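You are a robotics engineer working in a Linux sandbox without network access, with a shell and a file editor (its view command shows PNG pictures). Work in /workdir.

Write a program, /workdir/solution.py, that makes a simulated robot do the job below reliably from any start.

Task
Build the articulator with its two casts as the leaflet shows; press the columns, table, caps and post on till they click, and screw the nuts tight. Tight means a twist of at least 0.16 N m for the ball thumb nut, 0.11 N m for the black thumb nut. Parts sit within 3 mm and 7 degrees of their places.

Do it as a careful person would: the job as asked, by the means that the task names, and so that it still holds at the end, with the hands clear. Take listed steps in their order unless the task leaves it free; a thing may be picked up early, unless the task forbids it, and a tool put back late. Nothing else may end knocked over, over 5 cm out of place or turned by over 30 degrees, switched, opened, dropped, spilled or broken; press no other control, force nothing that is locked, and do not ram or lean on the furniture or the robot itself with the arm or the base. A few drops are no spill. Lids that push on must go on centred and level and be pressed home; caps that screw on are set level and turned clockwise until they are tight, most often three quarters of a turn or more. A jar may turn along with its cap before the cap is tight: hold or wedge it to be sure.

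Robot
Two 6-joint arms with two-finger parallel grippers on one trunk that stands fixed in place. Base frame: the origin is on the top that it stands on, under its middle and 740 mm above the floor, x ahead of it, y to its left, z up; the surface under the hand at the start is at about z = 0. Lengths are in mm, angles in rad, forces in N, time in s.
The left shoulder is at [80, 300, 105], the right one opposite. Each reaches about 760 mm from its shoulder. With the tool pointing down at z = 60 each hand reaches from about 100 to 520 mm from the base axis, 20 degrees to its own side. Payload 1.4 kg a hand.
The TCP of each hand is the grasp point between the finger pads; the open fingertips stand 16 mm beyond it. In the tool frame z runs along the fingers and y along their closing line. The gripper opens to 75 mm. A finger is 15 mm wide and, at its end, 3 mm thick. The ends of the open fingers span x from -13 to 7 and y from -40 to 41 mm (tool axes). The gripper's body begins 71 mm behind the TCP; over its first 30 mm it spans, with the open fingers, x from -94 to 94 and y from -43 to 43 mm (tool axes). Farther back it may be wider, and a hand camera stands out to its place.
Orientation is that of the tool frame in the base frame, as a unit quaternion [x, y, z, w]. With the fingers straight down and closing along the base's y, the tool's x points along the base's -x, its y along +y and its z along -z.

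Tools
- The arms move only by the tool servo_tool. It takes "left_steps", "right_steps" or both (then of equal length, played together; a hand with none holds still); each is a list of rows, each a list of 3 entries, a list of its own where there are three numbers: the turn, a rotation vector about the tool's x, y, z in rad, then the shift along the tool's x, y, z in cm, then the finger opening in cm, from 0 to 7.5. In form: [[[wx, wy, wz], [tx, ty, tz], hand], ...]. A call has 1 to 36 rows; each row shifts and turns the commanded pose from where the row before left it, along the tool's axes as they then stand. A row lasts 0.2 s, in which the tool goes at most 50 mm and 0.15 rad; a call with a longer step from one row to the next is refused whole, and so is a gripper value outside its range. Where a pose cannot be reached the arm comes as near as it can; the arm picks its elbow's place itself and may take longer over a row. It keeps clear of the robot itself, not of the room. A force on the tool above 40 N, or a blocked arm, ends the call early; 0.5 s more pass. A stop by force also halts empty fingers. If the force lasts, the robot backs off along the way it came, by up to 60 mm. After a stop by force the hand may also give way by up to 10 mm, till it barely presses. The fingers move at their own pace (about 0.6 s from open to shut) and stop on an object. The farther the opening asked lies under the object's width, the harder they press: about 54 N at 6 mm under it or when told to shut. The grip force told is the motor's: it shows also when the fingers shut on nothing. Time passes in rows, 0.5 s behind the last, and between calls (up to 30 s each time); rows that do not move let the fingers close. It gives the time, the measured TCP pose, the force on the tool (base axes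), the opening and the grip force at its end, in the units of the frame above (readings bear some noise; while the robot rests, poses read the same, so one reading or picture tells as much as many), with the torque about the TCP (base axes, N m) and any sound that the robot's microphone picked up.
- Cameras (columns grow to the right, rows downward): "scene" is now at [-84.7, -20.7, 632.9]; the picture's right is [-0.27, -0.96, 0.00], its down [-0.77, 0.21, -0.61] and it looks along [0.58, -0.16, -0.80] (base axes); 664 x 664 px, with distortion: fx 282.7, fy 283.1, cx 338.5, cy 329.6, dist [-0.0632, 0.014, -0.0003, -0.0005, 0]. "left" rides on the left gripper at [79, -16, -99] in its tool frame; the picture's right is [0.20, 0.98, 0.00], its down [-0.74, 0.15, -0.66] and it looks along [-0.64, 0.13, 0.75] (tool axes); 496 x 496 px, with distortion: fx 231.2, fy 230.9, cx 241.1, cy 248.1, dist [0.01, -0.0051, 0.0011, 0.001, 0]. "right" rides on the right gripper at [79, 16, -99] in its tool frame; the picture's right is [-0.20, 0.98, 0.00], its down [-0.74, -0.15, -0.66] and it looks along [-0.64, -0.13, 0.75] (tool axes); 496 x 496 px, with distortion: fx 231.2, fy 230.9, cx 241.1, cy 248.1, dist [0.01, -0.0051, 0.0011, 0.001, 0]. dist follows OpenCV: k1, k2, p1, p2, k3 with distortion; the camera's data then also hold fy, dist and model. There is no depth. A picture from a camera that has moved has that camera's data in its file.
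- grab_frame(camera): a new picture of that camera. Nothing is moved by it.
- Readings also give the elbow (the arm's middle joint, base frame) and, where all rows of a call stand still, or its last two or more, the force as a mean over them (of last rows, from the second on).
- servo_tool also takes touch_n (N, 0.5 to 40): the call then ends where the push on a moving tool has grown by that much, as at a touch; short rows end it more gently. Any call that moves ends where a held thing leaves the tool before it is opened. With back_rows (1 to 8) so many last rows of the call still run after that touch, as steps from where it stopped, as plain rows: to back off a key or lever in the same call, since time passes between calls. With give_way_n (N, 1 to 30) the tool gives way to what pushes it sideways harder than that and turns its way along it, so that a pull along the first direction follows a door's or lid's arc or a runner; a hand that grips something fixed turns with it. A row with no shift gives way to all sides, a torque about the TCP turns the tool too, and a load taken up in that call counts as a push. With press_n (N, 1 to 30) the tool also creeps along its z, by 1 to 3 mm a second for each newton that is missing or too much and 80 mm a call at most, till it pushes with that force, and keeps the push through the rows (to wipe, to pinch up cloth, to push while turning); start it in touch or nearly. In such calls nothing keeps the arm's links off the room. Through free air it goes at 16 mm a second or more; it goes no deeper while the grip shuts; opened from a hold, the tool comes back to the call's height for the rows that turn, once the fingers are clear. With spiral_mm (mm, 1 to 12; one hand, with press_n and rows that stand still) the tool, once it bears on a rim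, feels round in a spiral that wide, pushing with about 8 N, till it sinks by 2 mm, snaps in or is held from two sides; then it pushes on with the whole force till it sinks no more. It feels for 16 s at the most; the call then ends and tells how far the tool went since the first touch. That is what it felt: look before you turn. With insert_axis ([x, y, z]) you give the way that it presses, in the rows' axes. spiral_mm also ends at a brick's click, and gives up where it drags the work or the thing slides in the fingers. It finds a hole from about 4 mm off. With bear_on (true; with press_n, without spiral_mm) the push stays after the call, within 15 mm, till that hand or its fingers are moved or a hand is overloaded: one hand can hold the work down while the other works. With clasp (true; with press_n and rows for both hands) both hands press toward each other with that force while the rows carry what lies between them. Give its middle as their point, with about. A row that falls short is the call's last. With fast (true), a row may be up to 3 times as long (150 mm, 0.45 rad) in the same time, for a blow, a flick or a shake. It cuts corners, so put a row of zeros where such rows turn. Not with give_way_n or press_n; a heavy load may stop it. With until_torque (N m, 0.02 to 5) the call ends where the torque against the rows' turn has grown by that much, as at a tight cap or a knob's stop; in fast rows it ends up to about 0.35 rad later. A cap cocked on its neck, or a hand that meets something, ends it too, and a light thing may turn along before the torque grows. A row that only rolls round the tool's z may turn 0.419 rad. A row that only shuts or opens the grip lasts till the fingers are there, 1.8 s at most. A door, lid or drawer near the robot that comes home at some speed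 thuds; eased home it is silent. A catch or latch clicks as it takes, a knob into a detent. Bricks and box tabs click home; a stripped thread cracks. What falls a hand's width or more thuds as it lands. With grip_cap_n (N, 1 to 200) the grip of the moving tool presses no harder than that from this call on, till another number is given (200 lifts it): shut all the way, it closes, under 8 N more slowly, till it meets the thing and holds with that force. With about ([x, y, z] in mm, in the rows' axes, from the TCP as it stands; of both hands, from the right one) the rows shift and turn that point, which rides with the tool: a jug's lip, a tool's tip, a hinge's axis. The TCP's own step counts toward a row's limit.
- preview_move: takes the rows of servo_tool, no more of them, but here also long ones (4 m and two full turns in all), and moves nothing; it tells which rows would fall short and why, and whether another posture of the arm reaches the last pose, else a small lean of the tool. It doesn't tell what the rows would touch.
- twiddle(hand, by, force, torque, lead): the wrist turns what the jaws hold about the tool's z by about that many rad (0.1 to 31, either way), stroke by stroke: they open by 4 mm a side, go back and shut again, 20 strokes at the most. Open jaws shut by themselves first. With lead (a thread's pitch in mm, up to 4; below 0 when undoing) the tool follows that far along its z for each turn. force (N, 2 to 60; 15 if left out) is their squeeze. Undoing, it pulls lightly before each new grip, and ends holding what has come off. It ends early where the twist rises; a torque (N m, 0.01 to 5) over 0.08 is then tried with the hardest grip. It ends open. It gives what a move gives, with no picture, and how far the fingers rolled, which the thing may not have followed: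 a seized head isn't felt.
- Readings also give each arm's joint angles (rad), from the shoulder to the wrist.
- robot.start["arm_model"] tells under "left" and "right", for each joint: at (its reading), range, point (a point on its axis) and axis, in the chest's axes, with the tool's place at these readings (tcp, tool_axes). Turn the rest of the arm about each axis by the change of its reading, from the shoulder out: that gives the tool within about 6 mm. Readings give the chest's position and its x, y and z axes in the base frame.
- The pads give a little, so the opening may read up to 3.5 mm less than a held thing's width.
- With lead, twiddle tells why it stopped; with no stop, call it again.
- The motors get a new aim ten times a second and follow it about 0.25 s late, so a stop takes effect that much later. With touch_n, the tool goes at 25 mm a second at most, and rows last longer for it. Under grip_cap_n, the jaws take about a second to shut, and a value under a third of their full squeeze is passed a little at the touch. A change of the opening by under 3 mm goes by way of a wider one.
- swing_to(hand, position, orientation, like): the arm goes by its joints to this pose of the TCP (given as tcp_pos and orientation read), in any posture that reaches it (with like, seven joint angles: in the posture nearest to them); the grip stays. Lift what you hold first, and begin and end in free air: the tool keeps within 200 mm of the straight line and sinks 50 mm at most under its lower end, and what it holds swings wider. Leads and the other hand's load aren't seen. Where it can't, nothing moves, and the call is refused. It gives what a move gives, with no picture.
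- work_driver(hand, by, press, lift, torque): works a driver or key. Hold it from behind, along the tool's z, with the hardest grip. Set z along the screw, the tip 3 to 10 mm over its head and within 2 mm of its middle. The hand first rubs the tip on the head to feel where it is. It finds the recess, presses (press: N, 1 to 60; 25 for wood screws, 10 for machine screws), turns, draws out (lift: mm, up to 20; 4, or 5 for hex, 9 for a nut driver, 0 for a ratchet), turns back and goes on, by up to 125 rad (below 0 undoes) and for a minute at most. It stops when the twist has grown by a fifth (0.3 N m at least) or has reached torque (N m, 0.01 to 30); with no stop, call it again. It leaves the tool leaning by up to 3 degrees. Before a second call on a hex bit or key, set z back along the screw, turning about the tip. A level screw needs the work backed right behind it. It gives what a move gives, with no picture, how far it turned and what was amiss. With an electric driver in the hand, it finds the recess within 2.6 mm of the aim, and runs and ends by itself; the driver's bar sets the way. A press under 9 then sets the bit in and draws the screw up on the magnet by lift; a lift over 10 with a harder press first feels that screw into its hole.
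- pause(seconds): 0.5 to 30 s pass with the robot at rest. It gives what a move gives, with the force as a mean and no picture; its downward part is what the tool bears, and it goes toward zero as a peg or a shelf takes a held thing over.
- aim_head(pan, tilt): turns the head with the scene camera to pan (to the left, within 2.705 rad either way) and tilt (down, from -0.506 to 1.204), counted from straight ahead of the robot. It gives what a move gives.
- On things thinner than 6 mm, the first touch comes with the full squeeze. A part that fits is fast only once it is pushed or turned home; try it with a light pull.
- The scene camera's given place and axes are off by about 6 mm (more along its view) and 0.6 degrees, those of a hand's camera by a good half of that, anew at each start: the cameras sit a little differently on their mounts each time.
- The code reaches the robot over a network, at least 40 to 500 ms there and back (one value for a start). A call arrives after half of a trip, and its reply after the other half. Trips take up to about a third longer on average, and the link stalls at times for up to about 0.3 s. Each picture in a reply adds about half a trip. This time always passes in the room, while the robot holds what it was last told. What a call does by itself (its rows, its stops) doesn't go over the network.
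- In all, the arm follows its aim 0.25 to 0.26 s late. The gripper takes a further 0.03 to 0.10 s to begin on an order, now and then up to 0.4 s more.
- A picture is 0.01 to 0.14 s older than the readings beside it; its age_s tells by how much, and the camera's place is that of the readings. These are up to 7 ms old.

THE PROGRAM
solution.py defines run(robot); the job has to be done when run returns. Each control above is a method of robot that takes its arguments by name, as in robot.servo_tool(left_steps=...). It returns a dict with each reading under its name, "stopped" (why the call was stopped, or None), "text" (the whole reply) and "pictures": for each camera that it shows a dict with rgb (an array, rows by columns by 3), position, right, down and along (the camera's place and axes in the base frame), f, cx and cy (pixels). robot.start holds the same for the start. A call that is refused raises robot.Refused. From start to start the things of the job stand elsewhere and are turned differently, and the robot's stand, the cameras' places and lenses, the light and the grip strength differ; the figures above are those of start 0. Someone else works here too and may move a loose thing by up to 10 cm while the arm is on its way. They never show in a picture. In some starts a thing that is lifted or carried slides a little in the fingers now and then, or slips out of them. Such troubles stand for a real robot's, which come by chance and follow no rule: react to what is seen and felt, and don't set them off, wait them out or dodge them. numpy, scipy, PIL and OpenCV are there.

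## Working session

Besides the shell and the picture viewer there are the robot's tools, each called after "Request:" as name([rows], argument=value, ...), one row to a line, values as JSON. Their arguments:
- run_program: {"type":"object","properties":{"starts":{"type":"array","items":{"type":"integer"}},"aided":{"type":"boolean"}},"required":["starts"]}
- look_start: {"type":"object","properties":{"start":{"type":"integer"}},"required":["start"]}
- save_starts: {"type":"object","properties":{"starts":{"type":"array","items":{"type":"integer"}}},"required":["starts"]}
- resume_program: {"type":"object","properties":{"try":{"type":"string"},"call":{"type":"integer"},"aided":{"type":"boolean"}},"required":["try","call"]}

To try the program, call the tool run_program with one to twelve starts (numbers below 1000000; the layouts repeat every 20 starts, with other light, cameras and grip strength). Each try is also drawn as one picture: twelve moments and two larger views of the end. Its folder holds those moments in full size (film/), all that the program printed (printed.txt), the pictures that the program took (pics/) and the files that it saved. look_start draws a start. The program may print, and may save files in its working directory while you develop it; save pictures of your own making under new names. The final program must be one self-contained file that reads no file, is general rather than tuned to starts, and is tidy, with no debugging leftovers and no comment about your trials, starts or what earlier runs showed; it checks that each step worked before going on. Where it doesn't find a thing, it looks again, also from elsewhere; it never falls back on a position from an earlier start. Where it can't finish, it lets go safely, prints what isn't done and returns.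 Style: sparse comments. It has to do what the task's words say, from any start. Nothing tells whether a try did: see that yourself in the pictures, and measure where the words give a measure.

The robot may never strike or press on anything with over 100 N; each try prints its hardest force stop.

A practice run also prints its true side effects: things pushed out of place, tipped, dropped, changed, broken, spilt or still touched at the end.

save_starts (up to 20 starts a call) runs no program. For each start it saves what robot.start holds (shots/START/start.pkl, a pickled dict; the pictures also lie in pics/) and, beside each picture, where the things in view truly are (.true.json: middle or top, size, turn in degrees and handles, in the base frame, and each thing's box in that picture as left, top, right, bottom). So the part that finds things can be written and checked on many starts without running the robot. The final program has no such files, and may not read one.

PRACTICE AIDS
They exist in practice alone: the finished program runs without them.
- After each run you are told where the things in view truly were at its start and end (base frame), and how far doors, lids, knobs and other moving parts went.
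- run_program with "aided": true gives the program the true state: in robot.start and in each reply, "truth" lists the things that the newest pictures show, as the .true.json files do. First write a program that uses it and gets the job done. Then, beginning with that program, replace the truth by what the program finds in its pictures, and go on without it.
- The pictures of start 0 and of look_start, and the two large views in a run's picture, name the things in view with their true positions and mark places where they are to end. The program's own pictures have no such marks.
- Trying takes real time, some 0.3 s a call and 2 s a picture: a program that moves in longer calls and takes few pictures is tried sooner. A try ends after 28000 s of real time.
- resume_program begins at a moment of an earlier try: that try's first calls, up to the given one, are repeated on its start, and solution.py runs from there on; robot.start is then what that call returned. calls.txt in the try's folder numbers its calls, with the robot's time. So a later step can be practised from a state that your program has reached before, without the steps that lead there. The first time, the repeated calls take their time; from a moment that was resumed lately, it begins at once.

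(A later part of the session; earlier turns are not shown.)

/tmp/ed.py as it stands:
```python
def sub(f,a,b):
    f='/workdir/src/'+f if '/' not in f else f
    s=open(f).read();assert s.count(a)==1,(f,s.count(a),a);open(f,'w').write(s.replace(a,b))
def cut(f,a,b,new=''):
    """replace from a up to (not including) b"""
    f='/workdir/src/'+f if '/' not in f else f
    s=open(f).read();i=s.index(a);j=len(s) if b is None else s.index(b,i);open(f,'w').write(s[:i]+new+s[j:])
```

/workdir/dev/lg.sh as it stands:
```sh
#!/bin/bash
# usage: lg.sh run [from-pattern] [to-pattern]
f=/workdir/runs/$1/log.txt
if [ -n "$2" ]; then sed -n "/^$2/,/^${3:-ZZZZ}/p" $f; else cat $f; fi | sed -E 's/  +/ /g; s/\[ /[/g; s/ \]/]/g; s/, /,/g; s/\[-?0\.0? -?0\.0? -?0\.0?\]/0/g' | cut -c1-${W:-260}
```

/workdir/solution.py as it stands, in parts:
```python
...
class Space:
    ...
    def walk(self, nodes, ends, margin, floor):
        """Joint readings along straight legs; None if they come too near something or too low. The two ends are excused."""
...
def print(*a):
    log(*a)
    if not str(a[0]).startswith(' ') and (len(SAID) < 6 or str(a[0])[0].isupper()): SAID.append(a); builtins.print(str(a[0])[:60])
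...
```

```bash
cd /workdir && cat dev/lp.sh; dev/lp.sh 021_start81 "ADD red column" "ADD blue" | cut -c1-230 | head -90
```

```text
#!/bin/bash
# compact log: only moves and results
W=400 /workdir/dev/lg.sh "$@" | sed -E "s/LOOK (\w+) [0-9.]+s all ([0-9.]+) \{.*('[a-z ]*pin': [^]]*\]).*/LOOK \2 \3/; s/ M \[[^]]*\]//; s/[lr]=[0-9]+rows //; s/stopped in row ([0-9]+).*: (.{0,22}).*/STOP \1 \2/" | cut -c1-${W:-150}
ADD red column
SNAP 17
 plan 0.4s left c0.35 grip0 pitch 8 slant 8 yaw -66
18 t36 [17.2 -173.9 -53.6] [0.15 -0.32 0.51] g75 -> [311.2,-391.2,215.0] F [3.7,-1.6,4.5] gap 74.8 0.1
19 t43 [-35.9 -200.6 137.7] [1.02 0.06 1.21] g33 -> [424.8,152.0,128.2] F [-5.5,2.8,-3.6] gap 32.8 0.1
20 LOOK left 0.2s all 0.86 {'red column': [0.91,221.98,0.65,0.98,0.0]}
21 t45 [8.1 -4.7 55.2] [0.01 0. 0.] g33 -> [423.5,150.7,73.6] F [-7.3,3.0,-2.4] gap 32.8 0.2
22 LOOK left 0.4s all 0.84 {'right ball nut': [0.62,281.19,0.79,0.85,0.0]}
23 t47 [0.8 -1.2 6.] 0 g33 -> [422.0,150.9,66.4] F [6.1,-3.2,0.9] gap 32.8 0.1
24 t48 0 0 g0 grip_cap_n=200 -> [422.1,150.2,66.0] F [3.0,-2.0,-0.4] gap 17.8 50.0
25 t50 [-2.4 0.5 -14.4] 0 g0 -> [423.3,149.2,79.3] F [-3.8,2.9,-2.3] gap 17.8 50.0
26 t53 [-105.8 -189.8 -31.9] [-0.03 -0.02 -0.37] g0 -> [307.7,-40.0,121.9] F [-2.4,4.7,-2.9] gap 17.8 50.3
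27 LOOK left 0.4s all 0.88 {'red column': [0.82,201.01,0.83,0.62,0.0]}
28 t55 [6.1 0.7 12.3] [-0. -0.04 -0.01] g0 -> [305.7,-35.1,107.8] F [3.6,-6.0,1.0] gap 17.8 49.6
29 LOOK left 0.3s all 0.89 {'red column': [0.86,200.51,0.88,0.62,0.0]}
 off [-1.13 1.54 -1.64] [0.79 0.86 -0.] in hand [4.65 0.47 58.74]
30 t59 [5.2 -1.3 21.8] [-0. -0.02 -0.] g0 touch_n=14 -> [304.3,-33.9,98.9] F [-3.9,5.9,-0.7] gap 17.8 49.6 STOP 10 the force on the tool 
31 LOOK left 0.3s all 0.91 {'red column': [0.84,198.18,0.82,0.62,0.0]}
 seen [-0.92 1.95 9.87] [-0.07 0.21 -0.]
32 t64 [4.7 1.2 1.8] 0 g0 -> [304.4,-33.2,98.5] F [2.5,-4.2,9.1] gap 17.8 49.6
33 t66 [-1. -1.7 11.3] 0 g0 touch_n=14 -> [303.6,-34.3,98.9] F [-1.2,2.2,0.7] gap 17.8 49.9 STOP 5 the force on the tool 
34 LOOK left 0.3s all 0.90 {'red column': [0.81,197.92,0.84,0.62,0.0]}
 seen [-0.64 1.74 9.72] [-0.66 0.33 -0.]
35 t69 [-3. -1.3 -10.3] 0 g0 -> [302.9,-35.2,108.1] F [2.5,-2.8,1.9] gap 17.8 49.5
36 LOOK left 0.3s all 0.91 {'red column': [0.8,197.81,0.85,0.62,0.0]}
 off [-2.37 1.91 -2.] [-0.27 0.78 0.] in hand [4.48 0.54 59.47]
37 t72 [3.9 -0.7 22.3] [-0.01 -0. 0.] g0 touch_n=14 -> [303.0,-35.4,99.2] F [-1.3,2.0,-0.4] gap 17.8 50.2 STOP 9 the force on the tool 
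38 LOOK left 0.4s all 0.90 {'red column': [0.8,197.7,0.88,0.62,0.0]}
 seen [-0.8 0.06 9.32] [-0.79 -0. -0.]
39 t78 [3.8 -2.9 2.2] 0 g0 -> [301.9,-36.2,98.6] F [-2.9,5.3,2.1] gap 17.8 50.0
40 t80 [-0.2 2.3 10.8] 0 g0 touch_n=14 -> [302.8,-35.2,99.1] F [-4.2,5.4,-1.6] gap 17.8 50.1 STOP 5 the force on the tool 
41 LOOK left 0.4s all 0.90 {'red column': [0.82,200.03,0.86,0.62,0.0]}
 seen [-1.05 0.54 9.24] [-0.26 -0.16 -0.]
42 t82 [-1.4 1.3 -10.8] 0 g0 -> [303.1,-34.3,110.5] F [2.0,-1.3,1.7] gap 17.8 50.0
43 LOOK left 0.3s all 0.90 {'red column': [0.85,199.89,0.83,0.62,0.0]}
 off [-1.22 1.11 0.25] [-0.07 0.01 -0.] in hand [4.3 0.57 59.73]
44 t85 [4.9 -0.9 23.4] 0 g0 touch_n=14 -> [303.6,-34.5,99.0] F [-0.1,0.9,2.6] gap 17.8 50.1 STOP 9 the force on the tool 
45 LOOK left 0.3s all 0.90 {'red column': [0.83,199.74,0.87,0.62,0.0]}
 seen [-0.57 0.07 9.05] [-0.75 -0.4 -0.]
46 t91 [3.6 -1.9 1.9] 0 g0 -> [301.9,-35.2,98.4] F [-0.3,2.0,4.9] gap 17.8 49.7
47 t93 [-0.4 2. 10.5] 0 g0 touch_n=14 -> [303.6,-33.8,98.7] F [-5.8,6.1,0.0] gap 17.8 49.9 STOP 6 the force on the tool 
48 LOOK left 0.2s all 0.90 {'red column': [0.8,199.66,0.88,0.62,0.0]}
 seen [-1.13 0.79 8.93] [-0.56 -0.01 -0.]
49 t96 [3.4 -0.4 12.4] 0 g0 touch_n=14 -> [303.5,-33.3,99.1] F [-3.9,4.2,-0.6] gap 17.8 50.7 STOP 5 the force on the tool 
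50 LOOK left 0.3s all 0.90 {'red column': [0.81,199.59,0.86,0.62,0.0]}
 seen [-1.31 1.26 8.94] [-0.59 0.04 -0.]
51 t98 [3. -0.2 12.4] 0 g0 touch_n=14 -> [303.3,-32.8,99.1] F [-5.3,5.8,-1.1] gap 17.8 50.6 STOP 5 the force on the tool 
52 LOOK left 0.3s all 0.91 {'red column': [0.82,199.44,0.89,0.62,0.0]}
 seen [-1.64 1.66 8.82] [-0.69 0.08 -0.]
53 t100 [-5.9 0.8 -10.1] 0 g0 -> [305.9,-35.5,109.9] F [1.3,-3.0,0.9] gap 17.8 49.9
54 LOOK left 0.3s all 0.90 {'red column': [0.85,199.15,0.83,0.62,0.0]}
 off [-1.28 1.17 -0.58] [-0.65 0.09 -0.] in hand [3.97 0.62 60.1]
55 t104 [4.6 -1.3 23.2] [-0. 0.01 0.] g0 touch_n=14 -> [307.4,-37.2,86.6] F [2.8,-5.0,6.5] gap 17.8 49.7 heard: snap
 seen [2.9 -2.13 -3.75] [-0.07 0.14 -0.]
56 t107 [-12.4 2.7 -51.3] [0. 0. -0.01] g27 -> [311.0,-36.3,138.0] F [-4.2,5.2,-3.5] gap 26.6 0.2
57 LOOK left 0.2s all 0.89 {'red column': [0.83,214.72,0.87,0.88,0.0]}
 ends [0.97 54.55 16.84] [0.26 0.47 -44.68]
ADD blue column
```

```bash
cd /workdir && grep -n "not where it was" -B12 runs/021_start78/log.txt | cut -c1-260 | head -60; python3 -m pyflakes --version; python3 -m pycodestyle --version
```

```text
247-  stroke 3 [-0.04  0.04  0.56] M 0.44 {'step': 12, 'grip_cap_n': 39.65665236051502, 'until_torque': 0.22}  base [5.48 0.12] -0.18
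248-182 t400  r=12rows [1.  1.  0.3] [ 0.   -0.    0.79] g0 grip_cap_n=39.66 until_torque=0.22 -> [313.2, -145.2, 122.2] F [3.0, 2.6, 3.7] M [-0.02, 0.0, -0.13] gap 22.8 39.4 stopped in row 6 (right hand): the torque grew by the amount
249-183 t402  r=3rows [ 0.2 -0.4  0.4] [-0.   -0.   -0.04] g33 fast=True -> [314.3, -144.4, 121.0] F [-3.5, -2.8, -2.7] M [-0.04, -0.08, -0.07] gap 33.0 0.1
250-184 LOOK right 0.2s all 0.88 {'right ball nut': [0.89, 291.73, 0.72, 0.84, 0.0]}
251-  stroke 0 [-0.04  0.06  0.56] M -0.13 {'step': 12, 'grip_cap_n': 39.65665236051502, 'until_torque': 0.22} stopped in row 6 (right hand): the torque grew by  base [5.62 0.06] -0.18
252-185 t404  r=5rows [ -0.6   0.6 -37.1] [ 0.01  0.   -0.01] g33 -> [315.4, -144.5, 157.9] F [-3.9, -3.3, -3.5] M [-0.04, -0.01, -0.03] gap 33.0 0.2
253-ADD green plate
254-SNAP 185
255-  plan 0.4s right c0.70 grip0 pitch 16 slant 16 yaw 138
256-186 t407  r=8rows [-64.  110.1  85. ] [-0.01  0.29 -0.08] g75 -> [228.9, -201.6, 63.8] F [1.0, 0.4, 2.2] M [-0.08, 0.0, -0.01] gap 74.8 0.2
257-  FIND 1.5s {'green plate': ([211, -186], 0, [0.84, 368.84, 0.78, 1.0, 0.0])} still []
258-187 LOOK right 1.8s all 0.87 {'green plate': [0.84, 368.84, 0.78, 1.0, 0.0]}
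259:the green plate is not where it was
260-ADD green plate
261-SNAP 187
262-  plan 0.5s right c0.91 grip0 pitch 16 slant 16 yaw 137
263-188 t410  r=1rows [-19.6  -1.7  -5.5] [-0.01  0.    0.02] g75 -> [213.9, -187.8, 63.1] F [-1.4, -3.5, -0.9] M [-0.01, 0.01, 0.04] gap 74.8 0.0
264-  FIND 1.7s {'green plate': ([192, -169], 0, [0.82, 454.75, 0.83, 1.0, 0.0])} still []
265-189 LOOK right 1.9s all 0.87 {'green plate': [0.82, 454.75, 0.83, 1.0, 0.0]}
266:the green plate is not where it was
python3.13: No module named pyflakes
python3.13: No module named pycodestyle
```

```bash
cd /workdir && python3 - <<'E'
exec(open('/workdir/dev/ed.py').read())
import re
p='/workdir/src/k_job.py'
s=open(p).read()
lines=s.split('\n')
keep=[l for l in lines if not re.match(r"\s*print\('  ",l)]
print(len(lines)-len(keep),'removed')
open(p,'w').write('\n'.join(keep))
E
python3 dev/build.py && python3 - <<'E'
import ast,collections
s=open('/workdir/solution.py').read()
t=ast.parse(s)
names=collections.Counter()
for n in ast.walk(t):
    if isinstance(n,ast.Name) and isinstance(n.ctx,ast.Load): names[n.id]+=1
    if isinstance(n,ast.Attribute) and isinstance(n.ctx,ast.Load): names[n.attr]+=1
for n in ast.walk(t):
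    if isinstance(n,(ast.FunctionDef,ast.ClassDef)) and not names[n.name]: print('unused def',n.name,n.lineno)
    if isinstance(n,ast.Attribute) and isinstance(n.ctx,ast.Store) and not names[n.attr]: print('unused attr',n.attr,n.lineno)
    if isinstance(n,(ast.Import,ast.ImportFrom)):
        for a in n.names:
            if not names[a.asname or a.name]: print('unused import',a.name)
for n in t.body+[b for c in t.body if isinstance(c,ast.ClassDef) for b in c.body]:
    if isinstance(n,ast.Assign):
        for m in ast.walk(n):
            if isinstance(m,ast.Name) and isinstance(m.ctx,ast.Store) and not names[m.id]: print('unused global',m.id,m.lineno)
for f in ast.walk(t):
    if isinstance(f,ast.FunctionDef):
        st={m.id for m in ast.walk(f) if isinstance(m,ast.Name) and isinstance(m.ctx,ast.Store)}|{a.arg for a in f.args.args}
        ld={m.id for m in ast.walk(f) if isinstance(m,ast.Name) and isinstance(m.ctx,ast.Load)}
        u=st-ld-{'_','self'}
        if u: print('unused local',f.name,u)
L=[len(l) for l in s.split('\n')]
for w in (120,130,140,150): print(w,sum(l>w for l in L))
print(max(L))
import re
print([ (i+1,l.strip()) for i,l in enumerate(s.split('\n')) if 'print(' in l or 'open(' in l or 'truth' in l])
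E
```

```text
4 removed
2241 lines
unused def wrap 115
unused def __init__ 152
unused def __init__ 324
unused def __init__ 390
unused def __init__ 663
unused def __init__ 672
unused def __init__ 890
unused def __init__ 1117
unused def __init__ 1294
unused def __init__ 1365
unused def __init__ 1592
unused def __init__ 1779
unused local walk {'T'}
120 79
130 29
140 11
150 4
170
[(717, '"""How far the joints are from their ends, both as read and in truth."""'), (2221, 'print(trouble)'), (2229, 'print(trouble)'), (2237, 'print(trouble)'), (2240, "print('Not done: ' + ', '.join(job.due()) if job.due() else 'The articulator is built.')")]
```

```bash
cd /workdir && for f in src/*.py; do awk -v f=$(basename $f .py) 'length>120{print f":"NR":"$0}' $f; done
```

```text
a_geom:256:        corners = np.concatenate([np.insert(s.hull.points[s.hull.simplices], 0, s.hull.points.mean(0), axis=1) for s in self.solids])
a_geom:304:                free[i] = np.where((enter > 0) & (enter < np.minimum(np.where(rate >= -1e-9, t, 1).min(1), free[i])), enter, free[i])
c_cam:4:# Redness and yellowness with their spreads, and the range of brightness, in the light that makes the board BOARD_COLOUR.
c_cam:59:            off = ((a - a0) / da) ** 2 + ((b - b0) / db) ** 2 + (np.maximum(np.maximum(dark - light, light - bright), 0) / 8) ** 2
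d_parts:20:        shape.edges(points[:-1], points[1:], side * np.c_[normal, np.zeros(len(way))], UP * np.sign(z - (z0 + z1) / 2), True)
d_parts:83:    return Shape().lathe(profile, colour, rims=(3,)).lathe([(tip[0], 0), (shaft, tip[1]), (shaft, length)], 'steel', rims=())
d_parts:87:    return Shape().lathe([(radius, 0), (radius, height - chamfer), (radius - chamfer, height)], colour, rims=(0, 2)).hole(3.3, [0])
d_parts:120:    'black nut': round_part(knob_shape(14.6, 13.7, 'black', .75), 'orange plate', (-5.8, 0, 18.7), 8.3, 'screw', 4, 13, 29.3),
d_parts:122:    'left teal cap': round_part(knob_shape(11.05, 11.9, 'teal', .65), 'upper frame', (0, 55, 16.5), 8, 'click', 3.5, 11, 22.3),
d_parts:123:    'right teal cap': round_part(knob_shape(11.05, 11.9, 'teal', .65), 'upper frame', (0, -55, 16.5), 8, 'click', 3.5, 11, 22.3),
d_parts:124:    'incisal pin': round_part(pin_shape((1.5, 6), 3.8, 104, 18, 'steel').peg(2.9, 122, 130), 'upper frame', (-118, 0, -88.4), 98.4, 'pin', 105, 122, 13.8),
d_parts:125:    'left lock pin': round_part(pin_shape((1.2, 3), 2.4, 41, 16, 'yellow'), 'upper frame', (0, 28, -31), 41, 'pin', 44, 57, 13.8),
d_parts:126:    'right lock pin': round_part(pin_shape((1.2, 3), 2.4, 41, 16, 'yellow'), 'upper frame', (0, -28, -31), 41, 'pin', 44, 57, 13.8),
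d_parts:130:SHAPES = {'board': BOARD, 'base': base_shape().done(), 'rack': Shape().prism(rounded(-12, 12, -55, 55, 3.3), 0, 34, 'wood').done(),
d_parts:139:          'orange plate': 'upper cast', 'upper frame': 'orange plate', 'black nut': 'upper frame', 'red cap': 'incisal pin'}
e_world:25:        self.errors = {hand: slice(6 * len(names) + 18 * i, 6 * len(names) + 18 * i + 18) for i, hand in enumerate(HANDS)}
e_world:139:        (a.parent, a.local, a.known), (b.parent, b.local, b.known) = (b.parent, b.local, b.known), (a.parent, a.local, a.known)
e_world:200:        return [name] + [kin for n, node in self.nodes.items() if node.parent == name and node.known and node.shape for kin in self.family(n)]
f_view:112:                trials = np.r_[best, best[chance.integers(len(best), size=count)] + chance.normal(size=(count, len(ways))) * width]
f_view:113:                score = self.picture.edge_score(pixel + (trials @ move).reshape(len(trials), -1, 2), normal, length / length.mean(), blur)
f_view:137:        return J, flaws @ H, flaws @ pull, Match(hits / length, length, tint if len(skin) else 1., share, shape.colour == 'black')
f_view:171:        return max([weighted(matches.values())] + [weighted(rest) - .08 for rest in rests if sum(m.length for m in rest) > 400])
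f_view:199:        grid = np.stack(np.meshgrid(np.arange(40, 660, cell), np.arange(-620, 620, cell), -BOARD.low[2], indexing='ij'), -1)[:, :, 0]
f_view:205:            score = cv2.filter2D(evidence.reshape(grid.shape[:2]), -1, inside, borderType=cv2.BORDER_CONSTANT) / inside.sum()
f_view:210:            self.world.expect('board', self.camera, self.world.relative('board', self.camera)[0], (3, 3, 3, .01, .01, .01))
g_hunt:33:    points = np.r_[shape.point[edge], shape.point[edge] + unit(shape.step[edge]), shape.skin[0][skin], halo] - shape.middle
g_hunt:38:    """Looks all over one picture for a thing, in what the known things leave unexplained. Works in the board's frame."""
g_hunt:46:        rays = cv2.undistortPoints((np.array(list(product(cells, cells)))[:, None, ::-1] - picture.centre) / picture.focal, np.eye(3), picture.dist)
g_hunt:62:        self.main, self.behind = self.evidence[self.shape.colours.index(self.shape.colour)], self.spread_out(self.tops - 5)
g_hunt:66:        return cv2.resize(coarse.reshape(size // self.CELL, -1).astype(np.float32), (size, size), interpolation=cv2.INTER_NEAREST).ravel()
g_hunt:77:        """For many poses, given as axes and middles: their edges, their colour, its spill round them, and their size."""
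g_hunt:80:        pixels = picture.project(points @ (back[:3, :3] @ R).transpose(0, 2, 1).astype(np.float32) + carry(back, middle)[:, None].astype(np.float32))
g_hunt:83:        edge = picture.edge_score(pixels[:, :48], (pixels[:, 48:96] - pixels[:, :48])[..., ::-1] * (1, -1), shown[:, :48], blur)
g_hunt:94:        weight = np.maximum(cv2.resize(self.main.reshape(size, size), (size // self.CELL,) * 2, interpolation=cv2.INTER_AREA).ravel() + .15, 0) ** 3
g_hunt:100:        R = Rotation.from_rotvec(chance.uniform(0, 2 * np.pi, (count, 1)) * UP).as_matrix() @ np.array(poses)[chance.integers(len(poses), size=count), :3, :3]
g_hunt:101:        R = Rotation.from_rotvec(chance.normal(size=(count, 3)) * chance.choice((.1, .3, .8), (count, 1)) * free).as_matrix() @ R
g_hunt:107:        return R, middle - self.rays[i] * np.where(free & (chance.random(count) < .6), self.tops[i], ground(middle))[:, None]
g_hunt:124:                step = (chance.normal(size=(len(keep), tries, 6)) * sigma * reach * (np.arange(tries) > 0)[:, None]).reshape(-1, 6)
g_hunt:126:                R, middle = Rotation.from_rotvec(step[:, 3:]).as_matrix() @ R, middle + step[:, :3] * (1, 1, 0) + step[:, 2:3] * (middle - self.eye)
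g_hunt:130:        return [pose(middle[k] - R[k] @ shape.middle, R[k]) for k in best(2 + effort, 20) if score[k] > .7 * score.max()]
g_hunt:144:        for poses, free in [(rests(name)[:1], False)] * (name not in PINS) + [(rests(name), False), (rests(name), True)] * anyhow:
g_hunt:151:        """Whether the thing could lie as it is put: near the board, inside nothing, not afloat, and standing out in the picture."""
g_hunt:170:            needed = (.85 if self.shape.colour in GREYS[:2] and self.shape.radius < 80 else .74) - .08 * lenient + handicap
g_hunt:171:            if match and edge > needed and match.tint > (.25 if edge > .9 else .45) and match.share > .4 / len(matches) ** .5 and (parent != 'board' or self.plausible()):
g_hunt:173:                found.append(Finding((edge - .6 - 2 * handicap + .15 * match.tint) * match.length, name, match, world.save()))
h_arms:48:        self.corners = np.concatenate([carry(T, shape.cloud[::3]) for shape, T in self.bodies[1:]] + [self.bodies[0][0].corners])
h_arms:62:        least = min([from_rod(corners, rod) for rod in self.rods + own] + [from_rod(joints[3:5], rod) - 50 for rod in self.rods]
h_arms:75:        """Joint readings along straight legs; None if they come too near something or too low. The two ends are excused."""
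h_arms:86:                needs = [min(end + .7 * norm(here - at), max(end, 0) + .15 * norm(here - at)) - 1 for end, at in zip(ends, places)]
h_arms:87:                if clear < min(margin, *needs) or here[2] < min(floor, *(at[2] - 3 + .7 * norm((here - at)[:2]) for at in places)):
h_arms:93:        """A free way between two postures, also over unseen things so high: straight, else over raised poses, else by chance."""
h_arms:97:        out, back = ([[]] + [[above(world, hand, world.tool(hand, q)[0], h, q) for h in sorted({25, top})] for top in heights[1:]]
h_arms:101:            jitter = [q + chance.normal(size=6) * (.15, .25, .25, .3, .1, .2) - .25 * np.eye(6)[1] for q in (start, goal)]
h_arms:105:                path = all(world.room(hand, q) > .03 for q in vias) and self.walk([start, *vias, goal], ends, margin, floor)
h_arms:142:        reply['stopped'] = reply['stopped'] or 'out of reach' * ('out of reach' in reply['text'] or free and norm(lag[:3]) > 15)
h_arms:156:        """Goes along straight lines from the commanded pose through true poses; a number among them is a new opening."""
i_plan:43:    """The cheapest of the options that is free and in reach, also when raised by rise. What was tried before costs more."""
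i_plan:51:            found.append((cost + 2 * max(.2 - room, 0) + .08 * q[5] ** 2 + .15 * (q[4] - np.pi / 2) ** 2 + max(1.1 - q[2], 0), T, q))
i_plan:86:    cloud = np.concatenate([carry(world.at(n), world.shape(n).cloud[::3]) for n in world.things() if n not in ('board', name)])
i_plan:98:    """The hand's poses that set a part down as upright as the grasp allows, and turned so that it is easy to take again."""
i_plan:105:            facing = (1 - ends[:, :3, 0] @ world.at('base')[:3, 0]) * bool(TURNS[name]) if rest[2] > .9 else (1 + ends[:, 0, 2]) * (rest[2] > -.9)
j_eyes:50:        matches = [match for name, match in view.matches.items() if (name == 'base' or name in self.fast) and match.share > .15]
j_eyes:54:        """Fits the load unless it is mostly hidden. It counts as having slid in the fingers only where that matches clearly better."""
j_eyes:59:            world.loosen(name, slide * np.array([.5, .05, 1, .002, .03, .002]), pivot, rot((0, np.arctan2(up[0], up[2]), 0)))
j_eyes:96:        return next((other for other in TWINS if name in TWINS and other != name and self.world.nodes[other].parent in ('board', None)), None)
j_eyes:101:        for name in sorted(names, key=lambda n: (n != 'base', n in PINS, SHAPES[n].colour in GREYS, -SHAPES[n].radius * (n not in PINS))):
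j_eyes:105:            before, twin, anyhow = world.save(), self.twin(name), name in PARTS and (lenient or world.nodes[name].parent is not None)
j_eyes:110:                found += [f._replace(merit=f.merit * (.8 if world.known(name) else 1)) for f in Hunt(view, twin, self.chance).findings(anyhow, lenient)]
j_eyes:121:        out, space = (spot - world.chains[hand].point[0]) * (1, 1, 0), Space(world, hand, 75, arms.load[hand], alone=True)
j_eyes:147:                self.find(view, [n for n in self.missing() if n == 'base' or n not in PINS and SHAPES[n].colour not in GREYS])
k_job:173:        place = ends and stance(space, ends(inv(local)), 15) or stance(space, restings(world, name, inv(local), self.spots(name, 9)), 15)
k_job:220:        """Lowers a part onto its pegs, and presses it on if it is to click. Where it bears on a tip, it is rubbed round once."""
k_job:229:            seated = norm(off[:2]) < LEEWAY[part.joint][0] and off[2] < (rest + .7 if rest else 3.5 if count or click else 1.8)
k_job:235:                spiral = [flat(yaw=heading(-off) + k * np.pi / 4)[:3, 0] * (1.8 + k / 6) + (off[2] - 3) * UP for k in range(13)]
k_job:343:        """Runs a nut down in long, light strokes. Once it is snug, short and firm ones go on till two have met enough twist.
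k_job:352:                twist, stopped = self.stroke(name, plan, run[:4], step=12, grip_cap_n=squeeze + extra, until_torque=enough)
k_job:390:        """Plans to seat a part, or to set it more upright; else to lay it where one of these can be done, or anywhere."""
k_job:402:            plan = later and plan_move(world, name, rise, nearings(places, later.pose @ inv(later.grasp), TURNS[name]), 15)
k_job:461:        for step in (self.free_hands, lambda: self.arms.load[hand] and self.set_down(hand), lambda: self.arms.park(hand)):
```

```bash
cd /workdir && cat dev/rp.py dev/ed.py; ls runs/021_start81 | head -20; grep -n "wrap(" dev/*.py | grep -v "^dev/[tumk][0-9]" | head
```

```text
exec(open('/workdir/dev/u2.py').read().split("if __name__")[0])
class Done(BaseException): pass
class Tape:
    class Refused(Exception): pass
    def __init__(s,run,n,upto=1e9):
        s.C=CALLS.get(run) or CALLS.setdefault(run,calls(run));s.start,s.n,s.upto=s.C[0],n,upto
    def __getattr__(s,name):
        def call(**k):
            s.n+=1
            if s.n>s.upto or s.n>=len(s.C) or s.C[s.n][0]!=name: raise Done
            return s.C[s.n][2]
        return call
def jobat(run,n,upto=1e9):
    r=Tape(run,n,upto);w=snapworld(run,n);_,arms,eyes,rest,_=pickle.load(open(f'/workdir/runs/{run}/snap/{n:04d}.pkl','rb'))
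    A=Arms(r,w);vars(A).update(arms);E=Eyes(r,w,A);vars(E).update(eyes);J=make(Job,dict(rest,world=w,arms=A,eyes=E));J.tape=r
    return J
def snaps(run,name):
    L=open(f'/workdir/runs/{run}/log.txt').read().split('\n')
    return [int(L[i+1].split()[1]) for i,l in enumerate(L) if l=='ADD '+name]
def replay(run,n,name,upto=1e9):
    J=jobat(run,n,upto)
    try: J.add(name)
    except (Trouble,Defeat) as e: print('  !',e)
    except Done: print('  (tape ends at',J.tape.n,')')
    return J
def reshape(name,shape):
    SHAPES[name]=shape.done();PARTS[name]=PARTS[name]._replace(shape=SHAPES[name])
def sub(f,a,b):
    f='/workdir/src/'+f+'.py'*(not f.endswith('.py')) if '/' not in f else f
    s=open(f).read();assert s.count(a)==1,(f,s.count(a),a);open(f,'w').write(s.replace(a,b))
def cut(f,a,b,new=''):
    """replace from a up to (not including) b"""
    f='/workdir/src/'+f+'.py'*(not f.endswith('.py')) if '/' not in f else f
    s=open(f).read();i=s.index(a);j=len(s) if b is None else s.index(b,i);open(f,'w').write(s[:i]+new+s[j:])
calls.pkl
calls.txt
film
film.png
log.txt
ov
pics
printed.txt
snap
solution.py
dev/wrap.py:86:    log(f'  plan {time.process_time() - t:.1f}s', p and f"{p.hand} c{p.cost:.2f} grip{PARTS[name].grips.index(p.grip)} pitch {np.degrees(slant(p.grasp)):.0f} slant {np.degrees(slant(p.pose)):.0f} yaw {np.degrees(wrap(yaw_of(p.pose)+np.pi)):.0f}")
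```

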